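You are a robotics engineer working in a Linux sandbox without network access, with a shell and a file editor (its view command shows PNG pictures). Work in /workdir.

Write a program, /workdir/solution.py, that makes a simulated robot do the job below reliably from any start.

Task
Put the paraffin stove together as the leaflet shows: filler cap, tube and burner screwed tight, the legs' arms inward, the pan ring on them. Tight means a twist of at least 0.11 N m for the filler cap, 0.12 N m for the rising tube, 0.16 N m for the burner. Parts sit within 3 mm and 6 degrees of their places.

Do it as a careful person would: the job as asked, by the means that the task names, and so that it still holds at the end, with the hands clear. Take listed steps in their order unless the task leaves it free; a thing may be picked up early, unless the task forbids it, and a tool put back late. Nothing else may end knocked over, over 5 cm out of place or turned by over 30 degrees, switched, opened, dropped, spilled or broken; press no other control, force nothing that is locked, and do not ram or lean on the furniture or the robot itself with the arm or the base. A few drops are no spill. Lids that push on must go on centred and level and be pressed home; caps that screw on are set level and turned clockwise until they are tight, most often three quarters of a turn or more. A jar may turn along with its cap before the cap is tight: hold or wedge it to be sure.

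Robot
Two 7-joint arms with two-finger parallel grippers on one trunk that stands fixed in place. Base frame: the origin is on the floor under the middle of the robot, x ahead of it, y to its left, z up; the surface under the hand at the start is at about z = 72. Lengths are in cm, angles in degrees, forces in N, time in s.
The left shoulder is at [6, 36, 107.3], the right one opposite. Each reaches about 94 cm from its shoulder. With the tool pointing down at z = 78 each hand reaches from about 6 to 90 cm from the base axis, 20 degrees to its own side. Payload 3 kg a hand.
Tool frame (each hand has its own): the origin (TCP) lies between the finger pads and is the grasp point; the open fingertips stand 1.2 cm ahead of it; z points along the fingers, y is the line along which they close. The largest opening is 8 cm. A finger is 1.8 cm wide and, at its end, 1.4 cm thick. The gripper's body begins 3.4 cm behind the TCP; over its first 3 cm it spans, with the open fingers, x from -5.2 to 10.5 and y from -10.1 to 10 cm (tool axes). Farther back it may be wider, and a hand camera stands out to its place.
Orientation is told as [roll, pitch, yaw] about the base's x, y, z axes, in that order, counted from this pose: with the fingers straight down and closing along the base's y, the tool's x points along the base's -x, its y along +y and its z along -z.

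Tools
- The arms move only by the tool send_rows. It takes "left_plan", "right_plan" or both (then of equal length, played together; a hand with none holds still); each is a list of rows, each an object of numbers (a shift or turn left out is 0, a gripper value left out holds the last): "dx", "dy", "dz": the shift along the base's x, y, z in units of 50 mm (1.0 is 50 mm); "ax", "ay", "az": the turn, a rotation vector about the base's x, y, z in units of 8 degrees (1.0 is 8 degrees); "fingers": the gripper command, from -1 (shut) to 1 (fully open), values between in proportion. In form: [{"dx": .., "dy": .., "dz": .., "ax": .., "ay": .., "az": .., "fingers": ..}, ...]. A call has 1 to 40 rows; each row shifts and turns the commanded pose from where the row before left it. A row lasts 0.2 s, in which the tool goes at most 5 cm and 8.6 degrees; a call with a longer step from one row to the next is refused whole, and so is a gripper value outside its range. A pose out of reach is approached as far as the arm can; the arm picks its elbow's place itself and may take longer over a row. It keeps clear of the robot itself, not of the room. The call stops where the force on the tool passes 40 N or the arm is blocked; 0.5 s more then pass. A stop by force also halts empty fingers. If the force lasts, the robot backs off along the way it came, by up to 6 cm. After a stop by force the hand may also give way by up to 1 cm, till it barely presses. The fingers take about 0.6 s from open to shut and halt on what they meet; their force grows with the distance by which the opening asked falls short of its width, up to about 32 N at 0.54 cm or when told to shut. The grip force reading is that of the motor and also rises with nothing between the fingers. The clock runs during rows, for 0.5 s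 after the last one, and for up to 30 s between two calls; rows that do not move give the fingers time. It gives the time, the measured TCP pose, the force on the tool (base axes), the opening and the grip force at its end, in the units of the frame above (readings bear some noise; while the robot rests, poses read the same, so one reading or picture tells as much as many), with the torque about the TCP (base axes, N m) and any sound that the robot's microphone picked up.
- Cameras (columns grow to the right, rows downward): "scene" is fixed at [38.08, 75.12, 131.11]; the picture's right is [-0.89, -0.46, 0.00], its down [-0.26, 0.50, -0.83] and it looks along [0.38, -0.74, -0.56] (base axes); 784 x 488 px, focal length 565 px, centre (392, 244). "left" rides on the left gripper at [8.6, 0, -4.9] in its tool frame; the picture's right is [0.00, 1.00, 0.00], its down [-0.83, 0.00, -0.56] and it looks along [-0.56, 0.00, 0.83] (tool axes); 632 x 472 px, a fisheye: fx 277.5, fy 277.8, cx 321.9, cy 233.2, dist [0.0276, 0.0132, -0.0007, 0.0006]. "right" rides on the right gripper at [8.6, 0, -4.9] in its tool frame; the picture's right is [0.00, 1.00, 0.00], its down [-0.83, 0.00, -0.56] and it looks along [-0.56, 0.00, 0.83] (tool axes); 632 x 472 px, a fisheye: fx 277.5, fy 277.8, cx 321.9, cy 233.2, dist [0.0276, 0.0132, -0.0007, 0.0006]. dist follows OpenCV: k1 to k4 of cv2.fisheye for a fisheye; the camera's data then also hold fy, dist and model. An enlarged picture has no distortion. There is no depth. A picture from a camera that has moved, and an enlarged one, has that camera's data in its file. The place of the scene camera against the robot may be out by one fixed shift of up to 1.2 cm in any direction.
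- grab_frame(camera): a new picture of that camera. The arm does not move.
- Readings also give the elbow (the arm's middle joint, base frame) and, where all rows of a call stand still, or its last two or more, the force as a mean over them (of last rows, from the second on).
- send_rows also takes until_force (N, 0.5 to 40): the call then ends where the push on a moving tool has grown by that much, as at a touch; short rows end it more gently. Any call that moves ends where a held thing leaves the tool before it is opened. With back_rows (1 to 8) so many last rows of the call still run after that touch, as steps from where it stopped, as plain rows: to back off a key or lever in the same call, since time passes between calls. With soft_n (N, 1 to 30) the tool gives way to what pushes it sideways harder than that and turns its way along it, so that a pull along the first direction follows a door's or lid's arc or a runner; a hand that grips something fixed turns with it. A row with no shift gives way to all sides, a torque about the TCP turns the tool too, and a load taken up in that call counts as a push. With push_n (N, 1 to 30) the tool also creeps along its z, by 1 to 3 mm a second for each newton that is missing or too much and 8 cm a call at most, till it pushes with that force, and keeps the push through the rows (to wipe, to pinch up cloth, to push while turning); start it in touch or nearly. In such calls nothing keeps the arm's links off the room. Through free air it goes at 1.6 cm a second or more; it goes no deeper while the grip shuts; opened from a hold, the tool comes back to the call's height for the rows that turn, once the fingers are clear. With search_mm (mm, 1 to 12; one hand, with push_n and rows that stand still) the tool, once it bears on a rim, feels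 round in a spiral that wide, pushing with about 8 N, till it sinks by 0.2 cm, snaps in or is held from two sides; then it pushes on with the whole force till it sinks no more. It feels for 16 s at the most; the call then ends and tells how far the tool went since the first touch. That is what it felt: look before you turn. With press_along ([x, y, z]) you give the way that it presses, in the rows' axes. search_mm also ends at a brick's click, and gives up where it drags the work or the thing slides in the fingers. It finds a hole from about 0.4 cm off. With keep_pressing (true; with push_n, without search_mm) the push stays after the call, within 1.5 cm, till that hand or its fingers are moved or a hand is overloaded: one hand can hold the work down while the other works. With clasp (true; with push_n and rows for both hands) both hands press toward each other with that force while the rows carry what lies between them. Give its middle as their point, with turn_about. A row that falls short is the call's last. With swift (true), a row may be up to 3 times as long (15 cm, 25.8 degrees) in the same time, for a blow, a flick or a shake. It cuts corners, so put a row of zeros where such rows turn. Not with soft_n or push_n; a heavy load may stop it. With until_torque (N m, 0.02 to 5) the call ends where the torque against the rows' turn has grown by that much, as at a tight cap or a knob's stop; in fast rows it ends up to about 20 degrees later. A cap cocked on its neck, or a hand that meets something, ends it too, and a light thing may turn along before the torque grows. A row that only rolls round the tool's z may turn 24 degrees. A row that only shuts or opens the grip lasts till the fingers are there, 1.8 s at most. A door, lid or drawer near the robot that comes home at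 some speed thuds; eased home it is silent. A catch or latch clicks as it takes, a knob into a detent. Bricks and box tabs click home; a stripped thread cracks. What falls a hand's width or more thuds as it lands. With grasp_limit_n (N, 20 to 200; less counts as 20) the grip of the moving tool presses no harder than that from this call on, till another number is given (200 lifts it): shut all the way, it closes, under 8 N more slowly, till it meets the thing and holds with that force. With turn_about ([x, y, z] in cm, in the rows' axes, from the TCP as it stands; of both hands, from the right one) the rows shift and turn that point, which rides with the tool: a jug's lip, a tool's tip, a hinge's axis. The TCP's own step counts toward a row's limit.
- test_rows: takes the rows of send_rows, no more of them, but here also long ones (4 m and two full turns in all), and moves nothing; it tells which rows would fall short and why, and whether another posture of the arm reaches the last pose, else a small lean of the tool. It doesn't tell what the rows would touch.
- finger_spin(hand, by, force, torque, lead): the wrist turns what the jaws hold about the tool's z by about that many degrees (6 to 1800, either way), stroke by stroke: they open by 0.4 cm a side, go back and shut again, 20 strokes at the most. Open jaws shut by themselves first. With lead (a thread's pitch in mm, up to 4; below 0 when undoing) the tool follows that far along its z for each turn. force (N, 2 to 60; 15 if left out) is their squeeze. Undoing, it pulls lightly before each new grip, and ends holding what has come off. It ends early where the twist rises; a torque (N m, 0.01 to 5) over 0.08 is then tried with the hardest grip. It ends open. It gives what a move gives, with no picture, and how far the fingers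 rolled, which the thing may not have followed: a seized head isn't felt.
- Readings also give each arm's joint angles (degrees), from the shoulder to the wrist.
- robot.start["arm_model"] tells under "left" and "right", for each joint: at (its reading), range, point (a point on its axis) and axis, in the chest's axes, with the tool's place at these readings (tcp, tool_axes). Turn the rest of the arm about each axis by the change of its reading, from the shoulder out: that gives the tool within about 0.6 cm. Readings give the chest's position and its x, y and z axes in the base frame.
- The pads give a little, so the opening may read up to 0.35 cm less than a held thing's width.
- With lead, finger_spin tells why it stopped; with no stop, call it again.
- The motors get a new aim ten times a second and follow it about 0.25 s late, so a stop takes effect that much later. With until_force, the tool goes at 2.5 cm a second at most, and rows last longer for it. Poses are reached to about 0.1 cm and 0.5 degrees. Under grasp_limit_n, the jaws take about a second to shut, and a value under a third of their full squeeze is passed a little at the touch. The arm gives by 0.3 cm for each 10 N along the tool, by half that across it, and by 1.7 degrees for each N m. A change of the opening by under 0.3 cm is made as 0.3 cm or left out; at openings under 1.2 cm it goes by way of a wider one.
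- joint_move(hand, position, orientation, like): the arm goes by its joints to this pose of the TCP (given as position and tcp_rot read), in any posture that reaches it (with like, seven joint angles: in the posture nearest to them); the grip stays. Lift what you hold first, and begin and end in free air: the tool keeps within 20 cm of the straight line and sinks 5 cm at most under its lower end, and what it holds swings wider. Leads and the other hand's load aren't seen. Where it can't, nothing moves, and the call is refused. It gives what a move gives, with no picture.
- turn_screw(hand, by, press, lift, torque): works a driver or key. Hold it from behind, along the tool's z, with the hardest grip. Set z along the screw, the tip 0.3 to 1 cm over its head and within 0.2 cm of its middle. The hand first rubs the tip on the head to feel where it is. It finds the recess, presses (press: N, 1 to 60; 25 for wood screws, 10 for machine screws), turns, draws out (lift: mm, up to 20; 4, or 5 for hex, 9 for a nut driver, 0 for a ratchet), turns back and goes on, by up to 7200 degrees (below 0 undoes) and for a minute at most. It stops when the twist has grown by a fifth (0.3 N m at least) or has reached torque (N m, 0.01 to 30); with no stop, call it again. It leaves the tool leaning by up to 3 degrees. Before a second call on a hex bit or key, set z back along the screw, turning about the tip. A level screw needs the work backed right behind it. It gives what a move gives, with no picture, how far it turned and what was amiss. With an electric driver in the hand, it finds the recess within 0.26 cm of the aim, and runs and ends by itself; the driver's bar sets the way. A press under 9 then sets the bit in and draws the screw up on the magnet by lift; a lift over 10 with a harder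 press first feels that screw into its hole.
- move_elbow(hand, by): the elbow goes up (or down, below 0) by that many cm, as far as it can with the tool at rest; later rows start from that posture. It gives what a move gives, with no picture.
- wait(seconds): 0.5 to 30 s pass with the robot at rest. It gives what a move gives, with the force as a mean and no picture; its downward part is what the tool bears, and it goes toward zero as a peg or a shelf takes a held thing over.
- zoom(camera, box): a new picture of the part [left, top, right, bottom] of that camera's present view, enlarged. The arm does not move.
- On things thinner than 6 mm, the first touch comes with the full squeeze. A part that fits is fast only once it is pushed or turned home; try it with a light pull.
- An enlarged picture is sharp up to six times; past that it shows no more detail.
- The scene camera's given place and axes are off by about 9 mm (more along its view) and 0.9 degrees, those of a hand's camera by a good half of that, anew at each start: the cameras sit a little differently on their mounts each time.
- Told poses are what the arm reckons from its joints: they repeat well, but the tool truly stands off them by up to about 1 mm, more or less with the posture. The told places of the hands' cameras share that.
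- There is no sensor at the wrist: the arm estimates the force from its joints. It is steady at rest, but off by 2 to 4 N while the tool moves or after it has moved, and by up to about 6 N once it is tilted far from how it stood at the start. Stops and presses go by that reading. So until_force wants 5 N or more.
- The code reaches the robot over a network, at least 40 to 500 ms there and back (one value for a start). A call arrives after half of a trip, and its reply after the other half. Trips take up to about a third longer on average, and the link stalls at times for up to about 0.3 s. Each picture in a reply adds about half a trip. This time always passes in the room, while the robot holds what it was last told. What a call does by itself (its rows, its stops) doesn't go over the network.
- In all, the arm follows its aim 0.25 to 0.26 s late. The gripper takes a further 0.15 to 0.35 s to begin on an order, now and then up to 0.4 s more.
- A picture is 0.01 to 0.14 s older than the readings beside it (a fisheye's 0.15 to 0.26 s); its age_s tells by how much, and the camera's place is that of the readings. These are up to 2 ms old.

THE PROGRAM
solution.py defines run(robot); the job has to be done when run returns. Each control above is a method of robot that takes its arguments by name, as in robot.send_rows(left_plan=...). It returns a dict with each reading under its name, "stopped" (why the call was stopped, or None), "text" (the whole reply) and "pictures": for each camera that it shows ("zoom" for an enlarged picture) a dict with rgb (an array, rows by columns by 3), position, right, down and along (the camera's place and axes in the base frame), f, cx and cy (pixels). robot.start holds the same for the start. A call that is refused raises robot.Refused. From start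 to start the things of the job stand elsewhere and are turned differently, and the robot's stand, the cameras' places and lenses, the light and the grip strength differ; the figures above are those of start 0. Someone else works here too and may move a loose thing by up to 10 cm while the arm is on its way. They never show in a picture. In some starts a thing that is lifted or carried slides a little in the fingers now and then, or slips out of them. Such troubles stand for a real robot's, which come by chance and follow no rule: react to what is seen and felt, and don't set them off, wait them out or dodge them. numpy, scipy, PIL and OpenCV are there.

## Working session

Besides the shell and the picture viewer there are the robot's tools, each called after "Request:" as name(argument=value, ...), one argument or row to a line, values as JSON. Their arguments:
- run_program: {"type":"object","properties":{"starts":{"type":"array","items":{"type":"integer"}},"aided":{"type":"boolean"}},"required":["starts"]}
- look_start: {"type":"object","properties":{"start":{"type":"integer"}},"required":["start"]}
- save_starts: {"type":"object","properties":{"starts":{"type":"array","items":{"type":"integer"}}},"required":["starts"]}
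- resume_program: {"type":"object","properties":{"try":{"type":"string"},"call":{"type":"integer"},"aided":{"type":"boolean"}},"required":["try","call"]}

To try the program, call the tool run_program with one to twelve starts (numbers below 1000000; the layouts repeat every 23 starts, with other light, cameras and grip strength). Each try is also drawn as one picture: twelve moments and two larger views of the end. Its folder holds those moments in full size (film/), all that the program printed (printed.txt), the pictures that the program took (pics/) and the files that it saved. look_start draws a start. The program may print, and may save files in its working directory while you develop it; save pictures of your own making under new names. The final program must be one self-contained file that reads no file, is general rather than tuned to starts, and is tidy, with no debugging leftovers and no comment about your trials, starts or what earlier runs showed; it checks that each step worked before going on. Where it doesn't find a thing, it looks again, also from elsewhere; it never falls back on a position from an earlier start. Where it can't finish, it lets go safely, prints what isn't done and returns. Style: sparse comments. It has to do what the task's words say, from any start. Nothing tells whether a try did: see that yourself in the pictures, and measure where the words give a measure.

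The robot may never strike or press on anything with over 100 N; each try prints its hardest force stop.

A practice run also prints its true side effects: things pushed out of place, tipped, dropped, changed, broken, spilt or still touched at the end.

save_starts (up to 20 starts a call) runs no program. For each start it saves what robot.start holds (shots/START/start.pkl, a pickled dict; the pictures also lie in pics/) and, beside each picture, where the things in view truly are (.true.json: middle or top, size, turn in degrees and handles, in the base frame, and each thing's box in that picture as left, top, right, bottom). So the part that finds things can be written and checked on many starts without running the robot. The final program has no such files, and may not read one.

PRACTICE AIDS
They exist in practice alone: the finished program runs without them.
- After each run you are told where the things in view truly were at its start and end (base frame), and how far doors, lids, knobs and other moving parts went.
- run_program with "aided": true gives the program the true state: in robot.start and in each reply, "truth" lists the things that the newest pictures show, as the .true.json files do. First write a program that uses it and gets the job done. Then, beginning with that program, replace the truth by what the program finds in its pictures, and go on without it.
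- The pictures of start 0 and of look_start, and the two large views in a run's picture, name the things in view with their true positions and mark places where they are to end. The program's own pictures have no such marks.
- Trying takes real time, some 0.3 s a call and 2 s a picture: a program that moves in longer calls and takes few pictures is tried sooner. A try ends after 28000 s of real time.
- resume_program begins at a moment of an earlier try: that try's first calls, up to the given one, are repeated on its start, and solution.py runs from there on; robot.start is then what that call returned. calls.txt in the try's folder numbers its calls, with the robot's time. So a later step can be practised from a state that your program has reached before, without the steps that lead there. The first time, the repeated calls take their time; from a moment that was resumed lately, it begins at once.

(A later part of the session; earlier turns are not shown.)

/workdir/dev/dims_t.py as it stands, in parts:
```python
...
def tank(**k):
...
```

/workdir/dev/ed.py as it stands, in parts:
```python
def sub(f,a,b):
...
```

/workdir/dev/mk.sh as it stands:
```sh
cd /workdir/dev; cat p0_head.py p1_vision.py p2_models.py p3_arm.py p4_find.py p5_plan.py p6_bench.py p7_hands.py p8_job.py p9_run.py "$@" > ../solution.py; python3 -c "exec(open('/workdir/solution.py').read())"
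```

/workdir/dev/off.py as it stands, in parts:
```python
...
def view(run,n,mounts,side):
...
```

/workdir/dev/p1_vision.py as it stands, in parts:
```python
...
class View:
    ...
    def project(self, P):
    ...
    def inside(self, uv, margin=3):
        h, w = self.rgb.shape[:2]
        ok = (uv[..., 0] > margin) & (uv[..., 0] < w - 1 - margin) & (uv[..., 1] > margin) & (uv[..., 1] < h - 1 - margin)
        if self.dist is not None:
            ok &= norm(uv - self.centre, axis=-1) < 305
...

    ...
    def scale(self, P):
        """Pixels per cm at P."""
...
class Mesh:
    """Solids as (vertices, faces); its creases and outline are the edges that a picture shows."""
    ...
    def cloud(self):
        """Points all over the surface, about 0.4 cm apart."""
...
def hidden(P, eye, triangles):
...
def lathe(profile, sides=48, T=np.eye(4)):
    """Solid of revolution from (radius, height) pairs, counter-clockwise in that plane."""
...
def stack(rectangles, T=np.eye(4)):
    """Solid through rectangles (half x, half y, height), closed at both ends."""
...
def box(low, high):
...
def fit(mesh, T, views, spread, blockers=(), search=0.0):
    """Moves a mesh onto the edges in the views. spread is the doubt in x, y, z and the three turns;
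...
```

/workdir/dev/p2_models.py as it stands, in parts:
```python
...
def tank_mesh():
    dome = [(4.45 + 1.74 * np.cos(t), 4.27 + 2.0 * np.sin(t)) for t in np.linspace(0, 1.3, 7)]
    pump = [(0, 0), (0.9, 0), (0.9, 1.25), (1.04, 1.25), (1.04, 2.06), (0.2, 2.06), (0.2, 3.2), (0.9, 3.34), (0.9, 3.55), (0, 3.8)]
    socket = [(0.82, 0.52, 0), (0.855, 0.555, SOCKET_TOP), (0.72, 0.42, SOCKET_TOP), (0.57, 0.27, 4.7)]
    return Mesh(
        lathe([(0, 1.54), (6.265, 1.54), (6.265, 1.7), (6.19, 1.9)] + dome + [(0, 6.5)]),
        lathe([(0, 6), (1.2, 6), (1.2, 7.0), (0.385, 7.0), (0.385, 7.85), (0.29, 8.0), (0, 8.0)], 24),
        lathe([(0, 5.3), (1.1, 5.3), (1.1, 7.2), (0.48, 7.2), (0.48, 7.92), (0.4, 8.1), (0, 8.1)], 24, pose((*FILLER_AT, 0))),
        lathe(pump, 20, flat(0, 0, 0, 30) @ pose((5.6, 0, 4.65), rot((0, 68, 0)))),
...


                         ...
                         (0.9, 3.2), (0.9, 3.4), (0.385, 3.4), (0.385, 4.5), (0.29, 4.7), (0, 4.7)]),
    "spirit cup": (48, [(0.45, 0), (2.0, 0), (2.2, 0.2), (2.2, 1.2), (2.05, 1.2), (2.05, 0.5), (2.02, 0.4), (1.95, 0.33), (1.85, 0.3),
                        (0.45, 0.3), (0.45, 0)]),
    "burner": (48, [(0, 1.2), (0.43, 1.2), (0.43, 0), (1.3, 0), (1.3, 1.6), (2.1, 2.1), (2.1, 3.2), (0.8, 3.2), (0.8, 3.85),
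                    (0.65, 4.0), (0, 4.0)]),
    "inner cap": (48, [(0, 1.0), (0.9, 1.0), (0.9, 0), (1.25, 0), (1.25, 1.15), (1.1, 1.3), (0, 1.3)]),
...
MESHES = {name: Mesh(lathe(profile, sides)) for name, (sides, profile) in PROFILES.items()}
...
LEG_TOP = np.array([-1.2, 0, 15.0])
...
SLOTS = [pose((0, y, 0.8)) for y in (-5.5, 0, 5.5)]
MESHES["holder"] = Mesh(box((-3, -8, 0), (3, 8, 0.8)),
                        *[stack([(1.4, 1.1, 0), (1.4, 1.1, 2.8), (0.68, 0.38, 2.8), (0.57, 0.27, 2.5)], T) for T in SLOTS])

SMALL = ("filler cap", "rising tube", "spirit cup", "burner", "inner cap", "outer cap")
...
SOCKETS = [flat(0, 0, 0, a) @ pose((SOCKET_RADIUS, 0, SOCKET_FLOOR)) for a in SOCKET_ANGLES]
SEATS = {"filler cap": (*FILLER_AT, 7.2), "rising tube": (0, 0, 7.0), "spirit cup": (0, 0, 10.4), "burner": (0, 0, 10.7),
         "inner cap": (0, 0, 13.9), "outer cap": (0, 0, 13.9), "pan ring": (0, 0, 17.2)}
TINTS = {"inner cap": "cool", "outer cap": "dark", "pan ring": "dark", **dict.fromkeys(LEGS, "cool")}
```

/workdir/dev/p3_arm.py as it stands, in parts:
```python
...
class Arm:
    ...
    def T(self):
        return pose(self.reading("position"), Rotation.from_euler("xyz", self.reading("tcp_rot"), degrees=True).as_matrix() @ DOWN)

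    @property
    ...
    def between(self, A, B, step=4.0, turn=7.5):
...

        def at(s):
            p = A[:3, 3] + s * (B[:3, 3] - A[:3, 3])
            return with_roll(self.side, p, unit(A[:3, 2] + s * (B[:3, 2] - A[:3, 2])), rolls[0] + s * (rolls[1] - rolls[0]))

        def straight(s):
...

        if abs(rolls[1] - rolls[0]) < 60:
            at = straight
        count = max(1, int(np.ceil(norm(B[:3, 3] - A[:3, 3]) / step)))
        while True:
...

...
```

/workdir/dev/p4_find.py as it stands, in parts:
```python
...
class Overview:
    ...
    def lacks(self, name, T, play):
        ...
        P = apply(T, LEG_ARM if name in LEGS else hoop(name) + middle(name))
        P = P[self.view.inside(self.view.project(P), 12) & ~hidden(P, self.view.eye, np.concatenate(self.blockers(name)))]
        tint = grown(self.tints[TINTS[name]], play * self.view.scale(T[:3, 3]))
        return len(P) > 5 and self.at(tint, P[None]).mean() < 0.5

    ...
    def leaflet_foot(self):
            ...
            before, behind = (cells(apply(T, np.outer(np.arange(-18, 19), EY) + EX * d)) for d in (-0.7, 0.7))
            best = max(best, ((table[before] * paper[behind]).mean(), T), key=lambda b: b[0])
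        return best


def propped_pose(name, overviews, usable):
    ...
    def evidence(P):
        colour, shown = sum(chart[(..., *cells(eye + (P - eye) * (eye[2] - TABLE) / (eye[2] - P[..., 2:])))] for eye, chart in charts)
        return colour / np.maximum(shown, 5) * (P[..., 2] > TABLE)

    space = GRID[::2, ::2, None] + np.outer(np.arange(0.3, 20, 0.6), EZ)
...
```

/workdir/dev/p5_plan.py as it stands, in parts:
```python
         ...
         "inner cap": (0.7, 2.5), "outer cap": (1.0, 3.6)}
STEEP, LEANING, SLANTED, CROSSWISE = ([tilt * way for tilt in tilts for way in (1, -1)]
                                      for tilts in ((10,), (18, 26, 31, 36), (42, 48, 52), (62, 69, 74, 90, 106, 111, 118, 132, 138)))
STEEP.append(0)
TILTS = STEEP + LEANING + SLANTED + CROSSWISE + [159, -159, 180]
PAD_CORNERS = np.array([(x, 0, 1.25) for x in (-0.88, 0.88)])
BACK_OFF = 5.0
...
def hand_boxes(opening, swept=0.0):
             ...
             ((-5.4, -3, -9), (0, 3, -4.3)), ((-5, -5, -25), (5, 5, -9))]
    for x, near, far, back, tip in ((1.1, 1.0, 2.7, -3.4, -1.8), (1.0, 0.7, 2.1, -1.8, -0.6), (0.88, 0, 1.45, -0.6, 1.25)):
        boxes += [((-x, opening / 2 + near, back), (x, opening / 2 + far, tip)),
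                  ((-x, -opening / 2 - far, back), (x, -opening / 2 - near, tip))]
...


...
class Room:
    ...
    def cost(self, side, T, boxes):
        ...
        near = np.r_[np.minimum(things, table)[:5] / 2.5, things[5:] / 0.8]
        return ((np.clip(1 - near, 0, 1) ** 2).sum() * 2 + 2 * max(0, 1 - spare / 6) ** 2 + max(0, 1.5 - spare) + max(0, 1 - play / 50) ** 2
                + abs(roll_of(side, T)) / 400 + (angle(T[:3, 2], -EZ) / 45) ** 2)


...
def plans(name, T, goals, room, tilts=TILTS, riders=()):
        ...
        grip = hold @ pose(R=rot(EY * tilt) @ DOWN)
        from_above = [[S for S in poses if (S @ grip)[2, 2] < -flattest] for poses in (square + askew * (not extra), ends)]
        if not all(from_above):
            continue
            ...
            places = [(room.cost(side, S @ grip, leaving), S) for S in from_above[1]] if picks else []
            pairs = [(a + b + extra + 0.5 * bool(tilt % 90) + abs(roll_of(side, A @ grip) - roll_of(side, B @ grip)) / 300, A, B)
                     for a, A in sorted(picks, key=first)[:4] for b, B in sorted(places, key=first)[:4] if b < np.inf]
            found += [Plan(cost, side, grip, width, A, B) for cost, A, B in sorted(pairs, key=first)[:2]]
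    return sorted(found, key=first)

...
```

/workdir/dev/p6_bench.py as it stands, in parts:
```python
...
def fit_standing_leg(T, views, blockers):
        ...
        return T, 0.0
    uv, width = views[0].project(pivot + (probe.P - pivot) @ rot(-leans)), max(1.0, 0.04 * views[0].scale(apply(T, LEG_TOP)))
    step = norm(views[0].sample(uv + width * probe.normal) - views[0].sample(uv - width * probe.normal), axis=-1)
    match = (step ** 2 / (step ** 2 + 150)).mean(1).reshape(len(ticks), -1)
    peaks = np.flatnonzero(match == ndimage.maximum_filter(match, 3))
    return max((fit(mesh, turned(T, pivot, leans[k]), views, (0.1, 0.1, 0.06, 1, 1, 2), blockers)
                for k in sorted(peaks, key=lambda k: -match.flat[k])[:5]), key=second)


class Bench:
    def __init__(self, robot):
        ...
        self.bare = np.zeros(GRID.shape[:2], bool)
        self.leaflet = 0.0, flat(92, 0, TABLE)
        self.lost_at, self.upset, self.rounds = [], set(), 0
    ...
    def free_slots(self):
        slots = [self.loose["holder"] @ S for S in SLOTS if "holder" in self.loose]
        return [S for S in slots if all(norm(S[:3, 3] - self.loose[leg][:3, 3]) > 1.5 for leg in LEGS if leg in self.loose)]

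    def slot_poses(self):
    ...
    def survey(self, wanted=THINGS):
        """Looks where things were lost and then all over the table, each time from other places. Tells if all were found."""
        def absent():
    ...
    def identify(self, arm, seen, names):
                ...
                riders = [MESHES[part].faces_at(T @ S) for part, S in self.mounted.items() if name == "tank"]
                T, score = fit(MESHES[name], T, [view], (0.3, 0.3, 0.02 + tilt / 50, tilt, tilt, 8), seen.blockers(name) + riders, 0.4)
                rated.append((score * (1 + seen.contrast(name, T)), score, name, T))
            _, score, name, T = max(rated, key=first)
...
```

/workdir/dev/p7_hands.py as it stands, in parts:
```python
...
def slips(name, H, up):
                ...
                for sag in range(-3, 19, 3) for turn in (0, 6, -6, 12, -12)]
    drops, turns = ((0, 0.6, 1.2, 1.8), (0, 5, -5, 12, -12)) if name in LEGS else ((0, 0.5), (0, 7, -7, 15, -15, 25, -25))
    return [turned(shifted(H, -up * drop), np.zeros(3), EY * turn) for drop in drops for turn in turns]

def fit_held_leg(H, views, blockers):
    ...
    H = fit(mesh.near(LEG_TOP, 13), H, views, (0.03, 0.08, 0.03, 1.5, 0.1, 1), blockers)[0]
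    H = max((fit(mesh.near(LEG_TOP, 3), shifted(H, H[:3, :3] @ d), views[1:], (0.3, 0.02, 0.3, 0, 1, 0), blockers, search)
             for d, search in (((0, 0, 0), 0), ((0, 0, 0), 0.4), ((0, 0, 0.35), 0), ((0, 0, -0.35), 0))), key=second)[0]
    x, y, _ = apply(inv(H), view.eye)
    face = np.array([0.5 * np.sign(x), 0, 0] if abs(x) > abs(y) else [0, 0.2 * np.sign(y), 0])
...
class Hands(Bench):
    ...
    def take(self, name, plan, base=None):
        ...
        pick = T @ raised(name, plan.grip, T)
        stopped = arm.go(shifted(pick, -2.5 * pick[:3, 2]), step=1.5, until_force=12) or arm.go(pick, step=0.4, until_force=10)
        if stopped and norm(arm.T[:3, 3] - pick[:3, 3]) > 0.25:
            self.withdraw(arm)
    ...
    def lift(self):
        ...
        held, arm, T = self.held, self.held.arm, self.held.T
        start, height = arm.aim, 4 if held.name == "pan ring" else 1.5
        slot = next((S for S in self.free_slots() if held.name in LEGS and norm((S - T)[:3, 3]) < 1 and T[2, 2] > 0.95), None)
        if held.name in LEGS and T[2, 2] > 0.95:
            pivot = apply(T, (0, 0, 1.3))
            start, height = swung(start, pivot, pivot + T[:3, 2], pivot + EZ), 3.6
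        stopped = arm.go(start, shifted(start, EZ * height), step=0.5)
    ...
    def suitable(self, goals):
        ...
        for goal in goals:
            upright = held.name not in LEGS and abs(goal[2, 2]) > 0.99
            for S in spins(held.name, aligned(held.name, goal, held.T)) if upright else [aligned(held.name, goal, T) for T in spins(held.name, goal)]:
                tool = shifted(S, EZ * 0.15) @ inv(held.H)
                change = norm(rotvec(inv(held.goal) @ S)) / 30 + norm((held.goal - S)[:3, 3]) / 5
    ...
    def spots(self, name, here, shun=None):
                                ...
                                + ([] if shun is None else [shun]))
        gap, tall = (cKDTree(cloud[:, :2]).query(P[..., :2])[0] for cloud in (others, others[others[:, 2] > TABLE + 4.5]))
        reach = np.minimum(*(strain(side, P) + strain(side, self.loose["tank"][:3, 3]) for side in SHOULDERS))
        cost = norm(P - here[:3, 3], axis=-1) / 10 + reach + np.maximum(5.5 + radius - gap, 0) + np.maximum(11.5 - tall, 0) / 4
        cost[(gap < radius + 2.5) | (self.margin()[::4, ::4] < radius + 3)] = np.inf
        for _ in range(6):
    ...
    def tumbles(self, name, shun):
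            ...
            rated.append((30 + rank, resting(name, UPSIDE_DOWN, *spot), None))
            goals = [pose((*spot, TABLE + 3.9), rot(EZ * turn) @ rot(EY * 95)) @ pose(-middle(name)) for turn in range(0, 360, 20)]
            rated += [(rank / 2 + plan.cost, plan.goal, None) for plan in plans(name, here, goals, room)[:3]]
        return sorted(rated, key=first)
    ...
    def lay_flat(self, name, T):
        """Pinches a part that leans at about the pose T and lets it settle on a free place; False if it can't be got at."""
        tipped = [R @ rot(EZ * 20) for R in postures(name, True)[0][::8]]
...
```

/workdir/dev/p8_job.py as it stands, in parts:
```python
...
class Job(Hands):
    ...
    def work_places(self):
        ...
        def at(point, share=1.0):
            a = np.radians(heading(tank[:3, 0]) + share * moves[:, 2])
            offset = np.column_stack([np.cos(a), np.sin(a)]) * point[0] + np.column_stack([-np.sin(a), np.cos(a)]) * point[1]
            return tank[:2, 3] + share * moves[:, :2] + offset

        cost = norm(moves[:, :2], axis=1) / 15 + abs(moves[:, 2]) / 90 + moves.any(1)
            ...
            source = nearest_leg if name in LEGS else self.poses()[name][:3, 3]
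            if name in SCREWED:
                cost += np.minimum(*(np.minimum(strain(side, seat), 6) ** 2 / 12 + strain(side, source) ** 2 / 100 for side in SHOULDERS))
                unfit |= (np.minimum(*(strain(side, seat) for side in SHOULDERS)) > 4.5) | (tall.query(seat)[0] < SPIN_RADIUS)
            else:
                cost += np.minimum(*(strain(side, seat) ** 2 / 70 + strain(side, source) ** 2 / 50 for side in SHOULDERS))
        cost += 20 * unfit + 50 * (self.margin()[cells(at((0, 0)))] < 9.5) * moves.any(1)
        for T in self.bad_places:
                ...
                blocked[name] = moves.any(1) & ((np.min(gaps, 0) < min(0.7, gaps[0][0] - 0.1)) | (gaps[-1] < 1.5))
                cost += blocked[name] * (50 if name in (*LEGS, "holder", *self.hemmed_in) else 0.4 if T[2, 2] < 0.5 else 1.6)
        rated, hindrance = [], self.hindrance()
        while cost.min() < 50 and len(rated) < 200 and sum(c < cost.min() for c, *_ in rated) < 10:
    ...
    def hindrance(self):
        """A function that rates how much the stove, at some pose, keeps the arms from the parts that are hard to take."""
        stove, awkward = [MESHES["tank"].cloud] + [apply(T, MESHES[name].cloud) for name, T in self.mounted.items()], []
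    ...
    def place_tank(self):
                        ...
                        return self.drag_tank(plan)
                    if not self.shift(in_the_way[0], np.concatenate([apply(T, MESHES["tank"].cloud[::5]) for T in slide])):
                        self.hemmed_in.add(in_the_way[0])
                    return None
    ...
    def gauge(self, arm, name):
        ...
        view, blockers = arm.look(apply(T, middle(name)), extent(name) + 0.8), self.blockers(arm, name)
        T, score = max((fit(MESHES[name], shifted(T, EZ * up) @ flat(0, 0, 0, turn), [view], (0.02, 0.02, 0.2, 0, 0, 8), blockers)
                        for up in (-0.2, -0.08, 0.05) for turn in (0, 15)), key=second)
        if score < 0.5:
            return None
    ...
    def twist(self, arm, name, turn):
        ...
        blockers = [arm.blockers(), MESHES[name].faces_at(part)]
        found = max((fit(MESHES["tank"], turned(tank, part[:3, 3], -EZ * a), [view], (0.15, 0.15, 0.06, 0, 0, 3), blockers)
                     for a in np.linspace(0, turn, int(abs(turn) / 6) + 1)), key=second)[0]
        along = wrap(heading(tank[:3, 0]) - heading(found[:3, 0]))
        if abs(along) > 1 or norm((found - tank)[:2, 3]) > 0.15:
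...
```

```bash
cd /workdir/dev; cat > /tmp/tidy.py <<'EOF'
exec(open('ed.py').read())
sub('p1_vision.py','''        h, w = self.rgb.shape[:2]
        ok = (uv[..., 0] > margin) & (uv[..., 0] < w - 1 - margin) & (uv[..., 1] > margin) & (uv[..., 1] < h - 1 - margin)
''','''        h, w = self.rgb.shape[:2]
        ok = ((uv > margin) & (uv < (w - 1 - margin, h - 1 - margin))).all(-1)
''')
sub('p2_models.py','''(0.2, 2.06), (0.2, 3.2), (0.9, 3.34), (0.9, 3.55), (0, 3.8)]
''','''(0.2, 2.06), (0.2, 3.2),
            (0.9, 3.34), (0.9, 3.55), (0, 3.8)]
    neck = [(0, 5.3), (1.1, 5.3), (1.1, 7.2), (0.48, 7.2), (0.48, 7.92), (0.4, 8.1), (0, 8.1)]
''')
sub('p2_models.py','''lathe([(0, 5.3), (1.1, 5.3), (1.1, 7.2), (0.48, 7.2), (0.48, 7.92), (0.4, 8.1), (0, 8.1)], 24, pose''','''lathe(neck, 24, pose''')
sub('p2_models.py','''(2.05, 0.5), (2.02, 0.4), (1.95, 0.33), (1.85, 0.3),
                        (0.45, 0.3)''','''(2.05, 0.5), (2.02, 0.4),
                        (1.95, 0.33), (1.85, 0.3), (0.45, 0.3)''')
sub('p2_models.py','''(0.8, 3.2), (0.8, 3.85),
                    (0.65, 4.0)''','''(0.8, 3.2),
                    (0.8, 3.85), (0.65, 4.0)''')
sub('p2_models.py','''MESHES["holder"] = Mesh(box((-3, -8, 0), (3, 8, 0.8)),
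                        *[stack([(1.4, 1.1, 0), (1.4, 1.1, 2.8), (0.68, 0.38, 2.8), (0.57, 0.27, 2.5)], T) for T in SLOTS])
''','''SLOT_WALLS = [(1.4, 1.1, 0), (1.4, 1.1, 2.8), (0.68, 0.38, 2.8), (0.57, 0.27, 2.5)]
MESHES["holder"] = Mesh(box((-3, -8, 0), (3, 8, 0.8)), *[stack(SLOT_WALLS, T) for T in SLOTS])
''')
sub('p2_models.py','''"spirit cup": (0, 0, 10.4), "burner": (0, 0, 10.7),
         "inner cap"''','''"spirit cup": (0, 0, 10.4),
         "burner": (0, 0, 10.7), "inner cap"''')
sub('p3_arm.py','''        return pose(self.reading("position"), Rotation.from_euler("xyz", self.reading("tcp_rot"), degrees=True).as_matrix() @ DOWN)
''','''        turn = Rotation.from_euler("xyz", self.reading("tcp_rot"), degrees=True).as_matrix()
        return pose(self.reading("position"), turn @ DOWN)
''')
sub('p3_arm.py','''        def at(s):
            p = A[:3, 3] + s * (B[:3, 3] - A[:3, 3])
            return with_roll(self.side, p, unit(A[:3, 2] + s * (B[:3, 2] - A[:3, 2])), rolls[0] + s * (rolls[1] - rolls[0]))
''','''        def rolling(s):
            T = A + s * (B - A)
            return with_roll(self.side, T[:3, 3], unit(T[:3, 2]), rolls[0] + s * (rolls[1] - rolls[0]))
''')
sub('p3_arm.py','''        if abs(rolls[1] - rolls[0]) < 60:
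            at = straight
''','''        at = straight if abs(rolls[1] - rolls[0]) < 60 else rolling
''')
sub('p4_find.py','''        P = P[self.view.inside(self.view.project(P), 12) & ~hidden(P, self.view.eye, np.concatenate(self.blockers(name)))]
''','''        covered = hidden(P, self.view.eye, np.concatenate(self.blockers(name)))
        P = P[self.view.inside(self.view.project(P), 12) & ~covered]
''')
sub('p4_find.py','''        colour, shown = sum(chart[(..., *cells(eye + (P - eye) * (eye[2] - TABLE) / (eye[2] - P[..., 2:])))] for eye, chart in charts)
''','''        colour, shown = sum(chart[(..., *cells(eye + (P - eye) * (eye[2] - TABLE) / (eye[2] - P[..., 2:])))]
                            for eye, chart in charts)
''')
sub('p4_find.py','''            best = max(best, ((table[before] * paper[behind]).mean(), T), key=lambda b: b[0])''','''            best = max(best, ((table[before] * paper[behind]).mean(), T), key=first)''')
sub('p5_plan.py','''STEEP, LEANING, SLANTED, CROSSWISE = ([tilt * way for tilt in tilts for way in (1, -1)]
                                      for tilts in ((10,), (18, 26, 31, 36), (42, 48, 52), (62, 69, 74, 90, 106, 111, 118, 132, 138)))
STEEP.append(0)
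TILTS = STEEP + LEANING + SLANTED + CROSSWISE + [159, -159, 180]
''','''STEEP = [10, -10, 0]
LEANING, SLANTED, CROSSWISE = ([tilt * way for tilt in tilts for way in (1, -1)] for tilts in (
    (18, 26, 31, 36), (42, 48, 52), (62, 69, 74, 90, 106, 111, 118, 132, 138, 159)))
TILTS = STEEP + LEANING + SLANTED + CROSSWISE + [180]
''')
sub('p5_plan.py','''    for x, near, far, back, tip in ((1.1, 1.0, 2.7, -3.4, -1.8), (1.0, 0.7, 2.1, -1.8, -0.6), (0.88, 0, 1.45, -0.6, 1.25)):
''','''    finger = (1.1, 1.0, 2.7, -3.4, -1.8), (1.0, 0.7, 2.1, -1.8, -0.6), (0.88, 0, 1.45, -0.6, 1.25)
    for x, near, far, back, tip in finger:
''')
sub('p5_plan.py','''        return ((np.clip(1 - near, 0, 1) ** 2).sum() * 2 + 2 * max(0, 1 - spare / 6) ** 2 + max(0, 1.5 - spare) + max(0, 1 - play / 50) ** 2
                + abs(roll_of(side, T)) / 400 + (angle(T[:3, 2], -EZ) / 45) ** 2)
''','''        crowding = 2 * (np.clip(1 - near, 0, 1) ** 2).sum()
        stretch = 2 * max(0, 1 - spare / 6) ** 2 + max(0, 1.5 - spare)
        roll = max(0, 1 - play / 50) ** 2 + abs(roll_of(side, T)) / 400
        return crowding + stretch + roll + (angle(T[:3, 2], -EZ) / 45) ** 2
''')
sub('p5_plan.py','''        from_above = [[S for S in poses if (S @ grip)[2, 2] < -flattest] for poses in (square + askew * (not extra), ends)]
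''','''        starts = square if extra else square + askew
        from_above = [[S for S in poses if (S @ grip)[2, 2] < -flattest] for poses in (starts, ends)]
''')
sub('p5_plan.py','''            pairs = [(a + b + extra + 0.5 * bool(tilt % 90) + abs(roll_of(side, A @ grip) - roll_of(side, B @ grip)) / 300, A, B)
                     for a, A in sorted(picks, key=first)[:4] for b, B in sorted(places, key=first)[:4] if b < np.inf]
            found += [Plan(cost, side, grip, width, A, B) for cost, A, B in sorted(pairs, key=first)[:2]]
''','''            pairs = [(a + b + abs(roll_of(side, A @ grip) - roll_of(side, B @ grip)) / 300, A, B)
                     for a, A in sorted(picks, key=first)[:4] for b, B in sorted(places, key=first)[:4] if b < np.inf]
            found += [Plan(cost + extra + 0.5 * bool(tilt % 90), side, grip, width, A, B)
                      for cost, A, B in sorted(pairs, key=first)[:2]]
''')
sub('p6_bench.py','''    uv, width = views[0].project(pivot + (probe.P - pivot) @ rot(-leans)), max(1.0, 0.04 * views[0].scale(apply(T, LEG_TOP)))
''','''    uv = views[0].project(pivot + (probe.P - pivot) @ rot(-leans))
    width = max(1.0, 0.04 * views[0].scale(apply(T, LEG_TOP)))
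''')
sub('p6_bench.py','''        return [S for S in slots if all(norm(S[:3, 3] - self.loose[leg][:3, 3]) > 1.5 for leg in LEGS if leg in self.loose)]
''','''        feet = [self.loose[leg][:3, 3] for leg in LEGS if leg in self.loose]
        return [S for S in slots if all(norm(S[:3, 3] - foot) > 1.5 for foot in feet)]
''')
sub('p6_bench.py','''"""Looks where things were lost and then all over the table, each time from other places. Tells if all were found."""''','''"""Looks where things were lost, then all over the table from ever new places. True if all were found."""''')
sub('p6_bench.py','''                T, score = fit(MESHES[name], T, [view], (0.3, 0.3, 0.02 + tilt / 50, tilt, tilt, 8), seen.blockers(name) + riders, 0.4)
''','''                spread = 0.3, 0.3, 0.02 + tilt / 50, tilt, tilt, 8
                T, score = fit(MESHES[name], T, [view], spread, seen.blockers(name) + riders, 0.4)
''')
sub('p6_bench.py','''self.leaflet = 0.0, flat(92, 0, TABLE)''','''self.leaflet = 0.0, flat(GRID[-1, 0, 0], 0, TABLE)''')
sub('p7_hands.py','''    drops, turns = ((0, 0.6, 1.2, 1.8), (0, 5, -5, 12, -12)) if name in LEGS else ((0, 0.5), (0, 7, -7, 15, -15, 25, -25))
''','''    drops = (0, 0.6, 1.2, 1.8) if name in LEGS else (0, 0.5)
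    turns = (0, 5, -5, 12, -12) if name in LEGS else (0, 7, -7, 15, -15, 25, -25)
''')
sub('p7_hands.py','''    H = max((fit(mesh.near(LEG_TOP, 3), shifted(H, H[:3, :3] @ d), views[1:], (0.3, 0.02, 0.3, 0, 1, 0), blockers, search)
             for d, search in (((0, 0, 0), 0), ((0, 0, 0), 0.4), ((0, 0, 0.35), 0), ((0, 0, -0.35), 0))), key=second)[0]
''','''    H = max((fit(mesh.near(LEG_TOP, 3), H @ pose(EZ * up), views[1:], (0.3, 0.02, 0.3, 0, 1, 0), blockers, search)
             for up, search in ((0, 0), (0, 0.4), (0.35, 0), (-0.35, 0))), key=second)[0]
''')
sub('p7_hands.py','''        stopped = arm.go(shifted(pick, -2.5 * pick[:3, 2]), step=1.5, until_force=12) or arm.go(pick, step=0.4, until_force=10)
''','''        stopped = (arm.go(shifted(pick, -2.5 * pick[:3, 2]), step=1.5, until_force=12)
                   or arm.go(pick, step=0.4, until_force=10))
''')
sub('p7_hands.py','''        start, height = arm.aim, 4 if held.name == "pan ring" else 1.5
        slot = next((S for S in self.free_slots() if held.name in LEGS and norm((S - T)[:3, 3]) < 1 and T[2, 2] > 0.95), None)
        if held.name in LEGS and T[2, 2] > 0.95:
            pivot = apply(T, (0, 0, 1.3))
''','''        start, height, slot = arm.aim, 4 if held.name == "pan ring" else 1.5, None
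        if held.name in LEGS and T[2, 2] > 0.95:
            slot = next((S for S in self.free_slots() if norm((S - T)[:3, 3]) < 1), None)
            pivot = apply(T, (0, 0, 1.3))
''')
sub('p7_hands.py','''            upright = held.name not in LEGS and abs(goal[2, 2]) > 0.99
            for S in spins(held.name, aligned(held.name, goal, held.T)) if upright else [aligned(held.name, goal, T) for T in spins(held.name, goal)]:
''','''            if held.name not in LEGS and abs(goal[2, 2]) > 0.99:
                choices = spins(held.name, aligned(held.name, goal, held.T))
            else:
                choices = spins(held.name, goal)
            for S in choices:
''')
sub('p7_hands.py','''        gap, tall = (cKDTree(cloud[:, :2]).query(P[..., :2])[0] for cloud in (others, others[others[:, 2] > TABLE + 4.5]))
''','''        gap = cKDTree(others[:, :2]).query(P[..., :2])[0]
        tall = cKDTree(others[others[:, 2] > TABLE + 4.5, :2]).query(P[..., :2])[0]
''')
sub('p7_hands.py','''        cost = norm(P - here[:3, 3], axis=-1) / 10 + reach + np.maximum(5.5 + radius - gap, 0) + np.maximum(11.5 - tall, 0) / 4
''','''        crowding = np.maximum(5.5 + radius - gap, 0) + np.maximum(11.5 - tall, 0) / 4
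        cost = norm(P - here[:3, 3], axis=-1) / 10 + reach + crowding
''')
sub('p7_hands.py','''            goals = [pose((*spot, TABLE + 3.9), rot(EZ * turn) @ rot(EY * 95)) @ pose(-middle(name)) for turn in range(0, 360, 20)]
''','''            goals = [flat(*spot, TABLE + 3.9, turn) @ pose(R=rot(EY * 95)) @ pose(-middle(name))
                     for turn in range(0, 360, 20)]
''')
sub('p7_hands.py','''"""Pinches a part that leans at about the pose T and lets it settle on a free place; False if it can't be got at."""''','''"""Pinches a part that leans at about the pose T and lets it settle elsewhere; False if it can't be got at."""''')
sub('p8_job.py','''            a = np.radians(heading(tank[:3, 0]) + share * moves[:, 2])
            offset = np.column_stack([np.cos(a), np.sin(a)]) * point[0] + np.column_stack([-np.sin(a), np.cos(a)]) * point[1]
            return tank[:2, 3] + share * moves[:, :2] + offset
''','''            offset = complex(*point[:2]) * np.exp(1j * np.radians(heading(tank[:3, 0]) + share * moves[:, 2]))
            return tank[:2, 3] + share * moves[:, :2] + np.column_stack([offset.real, offset.imag])
''')
sub('p8_job.py','''            if name in SCREWED:
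                cost += np.minimum(*(np.minimum(strain(side, seat), 6) ** 2 / 12 + strain(side, source) ** 2 / 100 for side in SHOULDERS))
                unfit |= (np.minimum(*(strain(side, seat) for side in SHOULDERS)) > 4.5) | (tall.query(seat)[0] < SPIN_RADIUS)
            else:
                cost += np.minimum(*(strain(side, seat) ** 2 / 70 + strain(side, source) ** 2 / 50 for side in SHOULDERS))
''','''            at_seat = np.array([strain(side, seat) for side in SHOULDERS])
            at_source = np.array([[strain(side, source)] for side in SHOULDERS])
            if name in SCREWED:
                cost += (np.minimum(at_seat, 6) ** 2 / 12 + at_source ** 2 / 100).min(0)
                unfit |= (at_seat.min(0) > 4.5) | (tall.query(seat)[0] < SPIN_RADIUS)
            else:
                cost += (at_seat ** 2 / 70 + at_source ** 2 / 50).min(0)
''')
sub('p8_job.py','''                cost += blocked[name] * (50 if name in (*LEGS, "holder", *self.hemmed_in) else 0.4 if T[2, 2] < 0.5 else 1.6)
''','''                stays = name in (*LEGS, "holder", *self.hemmed_in)
                cost += blocked[name] * (50 if stays else 0.4 if T[2, 2] < 0.5 else 1.6)
''')
sub('p8_job.py','''"""A function that rates how much the stove, at some pose, keeps the arms from the parts that are hard to take."""''','''"""A function that rates how much the stove, at some pose, keeps the arms from the awkward parts."""''')
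sub('p8_job.py','''                    if not self.shift(in_the_way[0], np.concatenate([apply(T, MESHES["tank"].cloud[::5]) for T in slide])):
''','''                    lane = np.concatenate([apply(T, MESHES["tank"].cloud[::5]) for T in slide])
                    if not self.shift(in_the_way[0], lane):
''')
sub('p8_job.py','''        T, score = max((fit(MESHES[name], shifted(T, EZ * up) @ flat(0, 0, 0, turn), [view], (0.02, 0.02, 0.2, 0, 0, 8), blockers)
                        for up in (-0.2, -0.08, 0.05) for turn in (0, 15)), key=second)
''','''        guesses = [shifted(T, EZ * up) @ flat(0, 0, 0, turn) for up in (-0.2, -0.08, 0.05) for turn in (0, 15)]
        T, score = max((fit(MESHES[name], S, [view], (0.02, 0.02, 0.2, 0, 0, 8), blockers) for S in guesses), key=second)
''')
sub('p8_job.py','''        found = max((fit(MESHES["tank"], turned(tank, part[:3, 3], -EZ * a), [view], (0.15, 0.15, 0.06, 0, 0, 3), blockers)
                     for a in np.linspace(0, turn, int(abs(turn) / 6) + 1)), key=second)[0]
''','''        guesses = [turned(tank, part[:3, 3], -EZ * a) for a in np.linspace(0, turn, int(abs(turn) / 6) + 1)]
        found = max((fit(MESHES["tank"], S, [view], (0.15, 0.15, 0.06, 0, 0, 3), blockers) for S in guesses), key=second)[0]
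''')
EOF
python3 /tmp/tidy.py && sh mk.sh && python3 - <<'EOF'
for i,l in enumerate(open('/workdir/solution.py').read().split('\n'),1):
    if len(l)>120: print(i,len(l),l)
EOF
grep -n "aligned(held.name, goal, T)" old/v53/p7_hands.py
```

```text
1748 121         T, score = max((fit(MESHES[name], S, [view], (0.02, 0.02, 0.2, 0, 0, 8), blockers) for S in guesses), key=second)
1763 124         found = max((fit(MESHES["tank"], S, [view], (0.15, 0.15, 0.06, 0, 0, 3), blockers) for S in guesses), key=second)[0]
207:            for S in spins(held.name, aligned(held.name, goal, held.T)) if upright else [aligned(held.name, goal, T) for T in spins(held.name, goal)]:
```

```bash
cd /workdir/dev; python3 - <<'EOF'
exec(open('ed.py').read())
sub('p8_job.py','''        T, score = max((fit(MESHES[name], S, [view], (0.02, 0.02, 0.2, 0, 0, 8), blockers) for S in guesses), key=second)
''','''        T, score = best_fit(MESHES[name], guesses, [view], (0.02, 0.02, 0.2, 0, 0, 8), blockers)
''')
sub('p8_job.py','''        found = max((fit(MESHES["tank"], S, [view], (0.15, 0.15, 0.06, 0, 0, 3), blockers) for S in guesses), key=second)[0]
''','''        found = best_fit(MESHES["tank"], guesses, [view], (0.15, 0.15, 0.06, 0, 0, 3), blockers)[0]
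''')
sub('p6_bench.py','''    return max((fit(mesh, turned(T, pivot, leans[k]), views, (0.1, 0.1, 0.06, 1, 1, 2), blockers)
                for k in sorted(peaks, key=lambda k: -match.flat[k])[:5]), key=second)
''','''    guesses = [turned(T, pivot, leans[k]) for k in sorted(peaks, key=lambda k: -match.flat[k])[:5]]
    return best_fit(mesh, guesses, views, (0.1, 0.1, 0.06, 1, 1, 2), blockers)
''')
s=open('p1_vision.py').read().rstrip('\n')
s+='''


def best_fit(mesh, guesses, views, spread, blockers):
    return max((fit(mesh, T, views, spread, blockers) for T in guesses), key=second)


'''
open('p1_vision.py','w').write(s)
EOF
sh mk.sh; head -5 ck.py; sed -n 1,12p p2_models.py; OMP_NUM_THREADS=1 timeout 400 python3 sim.py 0 "range(0,12)"; grep -n "^# ---" -B3 -A3 ../solution.py | head -80
```

```text
import json,glob,time,sys,pickle
for f in sorted(glob.glob('/workdir/dev/p[0-9]_*.py')): exec(open(f).read())
np.set_printoptions(precision=2,suppress=True,linewidth=170)
class A:
    def __init__(s,side): s.side=side
# ---------------------------------------------------------------- shapes of the things

SOCKET_RADIUS, SOCKET_FLOOR, SOCKET_TOP, SOCKET_ANGLES = 7.04, 2.0, 5.0, (90, 210, 330)
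FILLER_AT = (0.0, -4.3)


def tank_mesh():
    dome = [(4.45 + 1.74 * np.cos(t), 4.27 + 2.0 * np.sin(t)) for t in np.linspace(0, 1.3, 7)]
    pump = [(0, 0), (0.9, 0), (0.9, 1.25), (1.04, 1.25), (1.04, 2.06), (0.2, 2.06), (0.2, 3.2),
            (0.9, 3.34), (0.9, 3.55), (0, 3.8)]
    neck = [(0, 5.3), (1.1, 5.3), (1.1, 7.2), (0.48, 7.2), (0.48, 7.92), (0.4, 8.1), (0, 8.1)]
    socket = [(0.82, 0.52, 0), (0.855, 0.555, SOCKET_TOP), (0.72, 0.42, SOCKET_TOP), (0.57, 0.27, 4.7)]
failed 0 of 12 acts 11.166666666666666
81-    return (a + period / 2) % period - period / 2
82-
83-
84:# ---------------------------------------------------------------- pictures and edge fitting
85-
86-class View:
87-    """A picture with its camera's pose T (columns: right, down, along)."""
--
333-    return max((fit(mesh, T, views, spread, blockers) for T in guesses), key=second)
334-
335-
336:# ---------------------------------------------------------------- shapes of the things
337-
338-SOCKET_RADIUS, SOCKET_FLOOR, SOCKET_TOP, SOCKET_ANGLES = 7.04, 2.0, 5.0, (90, 210, 330)
339-FILLER_AT = (0.0, -4.3)
--
404-TINTS = {"inner cap": "cool", "outer cap": "dark", "pan ring": "dark", **dict.fromkeys(LEGS, "cool")}
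405-
406-
407:# ---------------------------------------------------------------- one arm
408-
409-SHOULDERS = {"left": np.array([6.0, 36.0, 107.3]), "right": np.array([6.0, -36.0, 107.3])}
410-ROLL_RANGE = {"left": (-195.0, 105.0), "right": (-105.0, 195.0)}
--
569-    return best
570-
571-
572:# ---------------------------------------------------------------- finding things on the table
573-
574-CELL = 0.25
575-GRID = np.stack(np.meshgrid(np.arange(44, 108, CELL), np.arange(-60, 66, CELL), TABLE, indexing="ij"), -1)[:, :, 0]
--
770-    return tuple(np.moveaxis(np.clip(index, 0, np.array(GRID.shape[:2]) - 1), -1, 0))
771-
772-
773:# ---------------------------------------------------------------- choosing grips and ways
774-
775-SCREWED = ("filler cap", "rising tube", "burner")
776-BITES = {"filler cap": (0.7, 2.13), "rising tube": (1.8, 2.13), "spirit cup": (0.7, 4.4), "burner": (3.0, 4.2),
--
916-    return pose(np.array(point) - R @ (distance * np.array([-0.562, 0, 0.827]) + (8.6, 0, -4.9)), R)
917-
918-
919:# ---------------------------------------------------------------- what is known of the table
920-
921-THINGS = ("tank", "holder") + ORDER
922-PARKED = {"left": pose((40, 40, 104), DOWN), "right": pose((40, -40, 104), DOWN)}
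--
1218-        return score >= sure
1219-
1220-
1221:# ---------------------------------------------------------------- taking and placing
1222-
1223-ENTRY = {"filler cap": 0.45, "rising tube": 0.5, "spirit cup": 1.3, "burner": 0.5, "inner cap": 0.8, "outer cap": 1.3,
1224-         "pan ring": 0.8, **dict.fromkeys(LEGS, 3.0)}
--
1592-        return True
1593-
1594-
1595:# ---------------------------------------------------------------- the job
1596-
1597-PITCH = {"filler cap": 0.15, "rising tube": 0.125, "burner": 0.125}
1598-PRESS = {"filler cap": 9, "rising tube": 10, "burner": 13}
```

Request:
run_program(
  starts=[23,31],
  aided=false,
)

```text
start 23: the program ran to its end; ended at 1253 s after 705 calls; force stops 0; side effects: none; picture: runs/053_start23/film.png
truly, at the start (base frame, cm): stove tank middle [78.4, 7.0, 76.0], turned -3.0 degrees; stove leg middle [64.7, -5.0, 80.8], turned -119.0 degrees; stove leg middle [69.6, -7.6, 80.8], turned -119.0 degrees; stove leg middle [74.4, -10.2, 80.8], turned -119.0 degrees; pan ring middle [88.5, -17.6, 72.4], turned 167.0 degrees; spirit cup middle [89.1, 18.4, 72.6], turned 178.0 degrees; inner burner cap middle [64.7, 32.2, 72.6], turned -153.0 degrees; outer burner cap middle [79.5, 41.2, 72.9], turned 3.0 degrees; filler cap middle [82.2, 34.8, 72.7], turned 178.0 degrees; rising tube middle [68.6, 41.3, 73.1], turned -38.0 degrees; burner middle [69.8, 25.1, 74.0], turned -50.0 degrees
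truly, at the end (base frame, cm): stove tank middle [71.6, 13.0, 76.0], turned -44.0 degrees; stove leg middle [72.1, 7.5, 82.0], turned -75.0 degrees; stove leg middle [65.3, 14.2, 82.0], turned 166.0 degrees; stove leg middle [74.2, 16.9, 82.0], turned 46.0 degrees; pan ring middle [70.5, 12.9, 89.6], turned -178.0 degrees; spirit cup middle [70.5, 12.9, 83.0], turned -117.0 degrees; inner burner cap middle [70.5, 12.8, 86.6], turned -169.0 degrees; outer burner cap middle [70.5, 12.7, 86.8], turned -26.0 degrees; filler cap middle [67.5, 9.8, 79.9], turned 87.0 degrees; rising tube middle [70.5, 12.8, 81.4], turned 108.0 degrees; burner middle [70.5, 12.8, 84.7], turned -63.0 degrees
Trouble: the filler cap didn't go home
Trouble: stopped in row 4 (left hand): the held thing left the tool; the commanded pose is now the measured one
Trouble: the burner slipped out of the fingers
The stove is assembled.

start 31: the program ran to its end; ended at 1181 s after 626 calls; force stops 0; side effects: none; picture: runs/053_start31/film.png
truly, at the start (base frame, cm): stove tank middle [76.7, 5.7, 76.0], turned -112.0 degrees; stove leg middle [73.5, -8.1, 80.8], turned -89.0 degrees; stove leg middle [79.0, -7.9, 80.8], turned -89.0 degrees; stove leg middle [84.5, -7.8, 80.8], turned -89.0 degrees; pan ring middle [65.9, -24.6, 72.4], turned 57.0 degrees; spirit cup middle [61.6, -3.1, 72.6], turned -62.0 degrees; inner burner cap middle [78.5, 24.3, 72.6], turned -53.0 degrees; outer burner cap middle [62.0, 39.1, 72.9], turned -30.0 degrees; filler cap middle [78.8, 18.6, 72.7], turned 19.0 degrees; rising tube middle [81.8, 44.1, 73.1], turned -54.0 degrees; burner middle [61.6, 16.1, 74.0], turned -98.0 degrees; leg holder middle [79.3, -9.4, 73.8],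 turned -89.0 degrees
truly, at the end (base frame, cm): stove tank middle [76.8, 4.0, 77.2], turned 10.0 degrees; stove leg middle [73.5, -8.1, 80.8], turned -89.0 degrees; stove leg middle [79.0, -7.9, 80.8], turned -89.0 degrees; stove leg middle [84.5, -7.8, 80.8], turned -89.0 degrees; pan ring middle [65.9, -24.6, 72.4], turned 57.0 degrees; spirit cup middle [66.0, 27.6, 72.6], turned 55.0 degrees; inner burner cap middle [78.5, 24.3, 72.6], turned -53.0 degrees; outer burner cap middle [62.0, 39.1, 72.9], turned -30.0 degrees; filler cap middle [75.0, 10.2, 77.0], turned -69.0 degrees; rising tube middle [77.5, 8.1, 73.8], turned 173.0 degrees; burner middle [61.6, 16.1, 74.0], turned -98.0 degrees; sheave middle [61.5, -61.5, 72.8], turned -90.0 degrees
Trouble: the tank isn't where it was
Trouble: the tank isn't found
Trouble: the tank isn't found
Trouble: stopped in row 6 (left hand): the held thing left the tool; the commanded pose is now the measured one
Trouble: the spirit cup slipped out of the fingers
Trouble: not found: tank
Trouble: not found: tank
Trouble: not found: tank
Trouble: not found: tank
Trouble: not found: tank
Not done: spirit cup, burner, inner cap, outer cap, first leg, second leg, third leg, pan ring
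```

View /workdir/runs/053_start31/film.png

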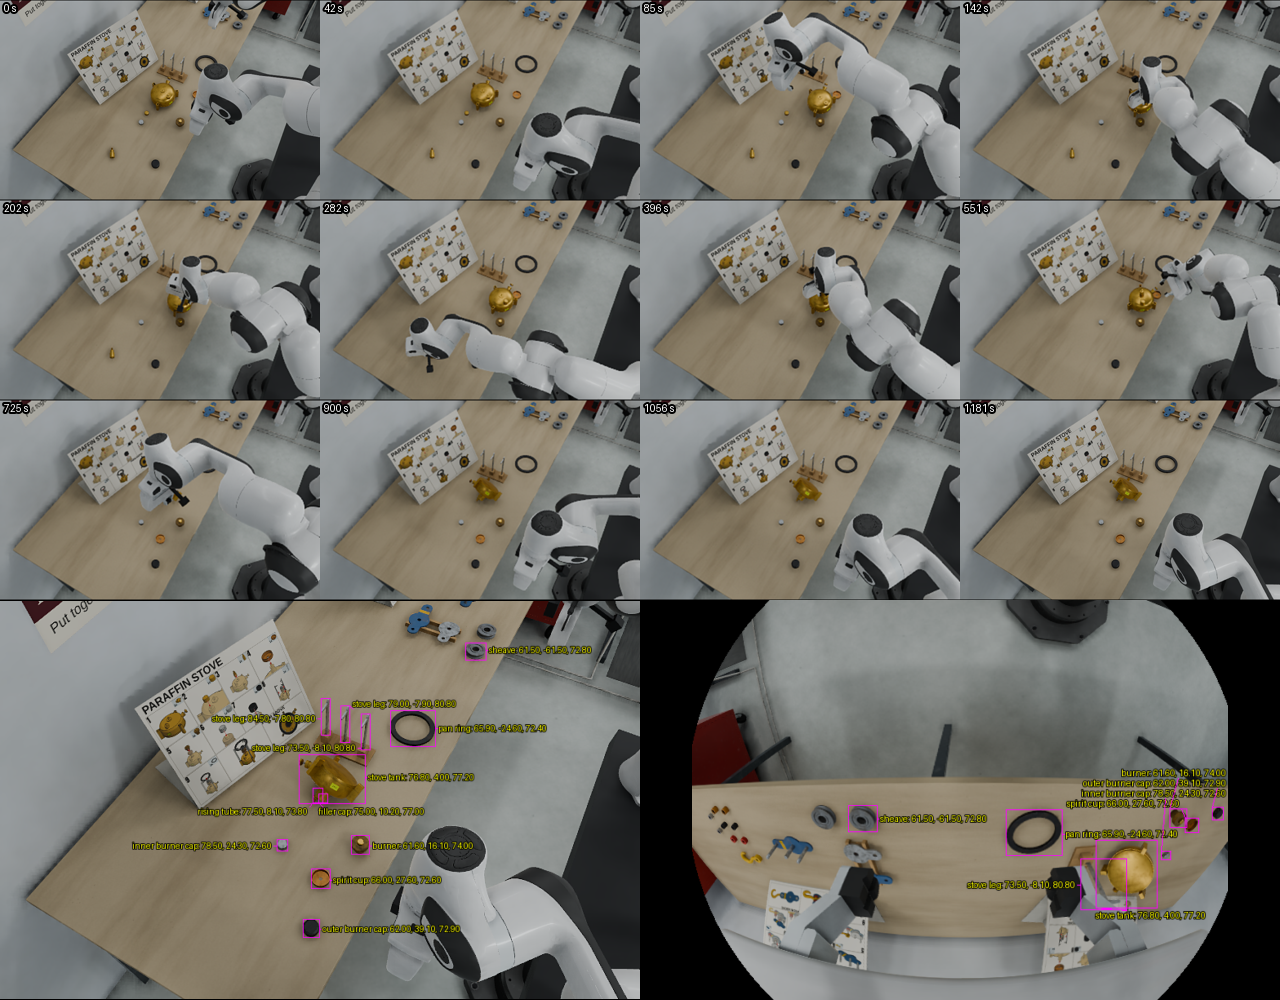

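```bash
cd /workdir/runs/053_start31; ls; ls pics | wc -l; head -c 600 calls.txt; echo; grep -n -i "stop" calls.txt | head -20
```

```text
calls.txt
film
film.png
pics
printed.txt
solution.py
436
1 0.2 s grab_frame
2 0.6 s grab_frame
3 1.1 s grab_frame
4 1.8 s zoom
5 2.2 s zoom
6 2.7 s grab_frame
7 3.3 s zoom
8 3.7 s zoom
9 7.1 s send_rows
10 8.4 s send_rows
11 11.2 s send_rows
12 11.5 s zoom
13 14.0 s zoom
14 16.0 s zoom
15 16.4 s zoom
16 16.9 s zoom
17 17.4 s zoom
18 17.9 s zoom
19 18.4 s zoom
20 21.8 s send_rows
21 22.1 s zoom
22 23.1 s zoom
23 23.9 s zoom
24 24.8 s zoom
25 25.8 s zoom
26 26.8 s zoom
27 27.4 s zoom
28 31.6 s send_rows
29 32.6 s send_rows
30 36.1 s send_rows
31 36.4 s zoom
32 42.2 s send_rows
33 42.5 s test_rows
34 43.5 s send_rows
35 47.5 s send_rows
36 47.7 s zoom
```

```bash
cd /workdir/runs/053_start31; ls film; ls pics | sed -n '1,6p'; cat ../../dev/mont.py; awk '$2>380 && $2<800 && $4!="send_rows" && $4!="test_rows"{printf "%s:%d:%s ", $1,$2,substr($4,1,1)}' calls.txt
```

```text
00_0s.png
01_42s.png
02_85s.png
03_142s.png
04_202s.png
05_282s.png
06_396s.png
07_551s.png
08_725s.png
09_900s.png
10_1056s.png
11_1181s.png
000_left.json
000_left.png
000_right.json
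000_right.png
000_scene.json
000_scene.png
import sys
from PIL import Image, ImageDraw
out=sys.argv[1]; cols=int(sys.argv[2]); w=int(sys.argv[3]); fs=sys.argv[4:]
ims=[]
for f in fs:
    rot = f.endswith(':r'); f=f[:-2] if rot else f
    im=Image.open(f).convert('RGB')
    if rot: im=im.rotate(180)
    im=im.resize((w,int(im.height*w/im.width)),Image.LANCZOS)
    ImageDraw.Draw(im).text((3,3),f.split('/')[-1],fill=(255,0,0)); ims.append(im)
h=max(i.height for i in ims); rows=(len(ims)+cols-1)//cols
W=Image.new('RGB',(w*cols,h*rows))
for i,im in enumerate(ims): W.paste(im,((i%cols)*w,(i//cols)*h))
W.save(out)
242:380:z 249:389:g 251:393:g 255:401:z 256:402:z 263:411:g 265:415:g 269:423:z 270:424:z 277:433:g 279:437:g 283:445:z 284:446:z 291:454:g 293:459:g 297:467:z 298:468:z 305:476:g 307:479:g 309:482:g 311:485:g 313:488:g 315:490:g 317:493:g 319:496:g 321:499:g 323:502:g 327:509:z 328:510:z 335:518:g 337:521:g 339:524:g 342:528:z 343:528:z 348:537:z 351:551:z 362:566:z 363:566:z 366:575:z 368:578:z 370:583:z 373:589:z 375:592:z 376:594:z 378:599:z 381:606:z 384:612:z 386:616:z 388:620:z 391:626:z 394:634:z 396:639:z 398:646:z 401:655:z 403:659:z 404:661:z 406:666:z 409:672:z 412:678:z 414:682:z 416:687:z 419:693:z 422:701:z 424:706:z 426:713:z 429:722:z 433:728:z 434:729:z 436:732:z 438:738:z 441:743:z 443:747:z 445:753:z 448:758:z 450:762:z 453:770:z 456:776:z 459:783:z 462:789:z 464:793:z 
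```

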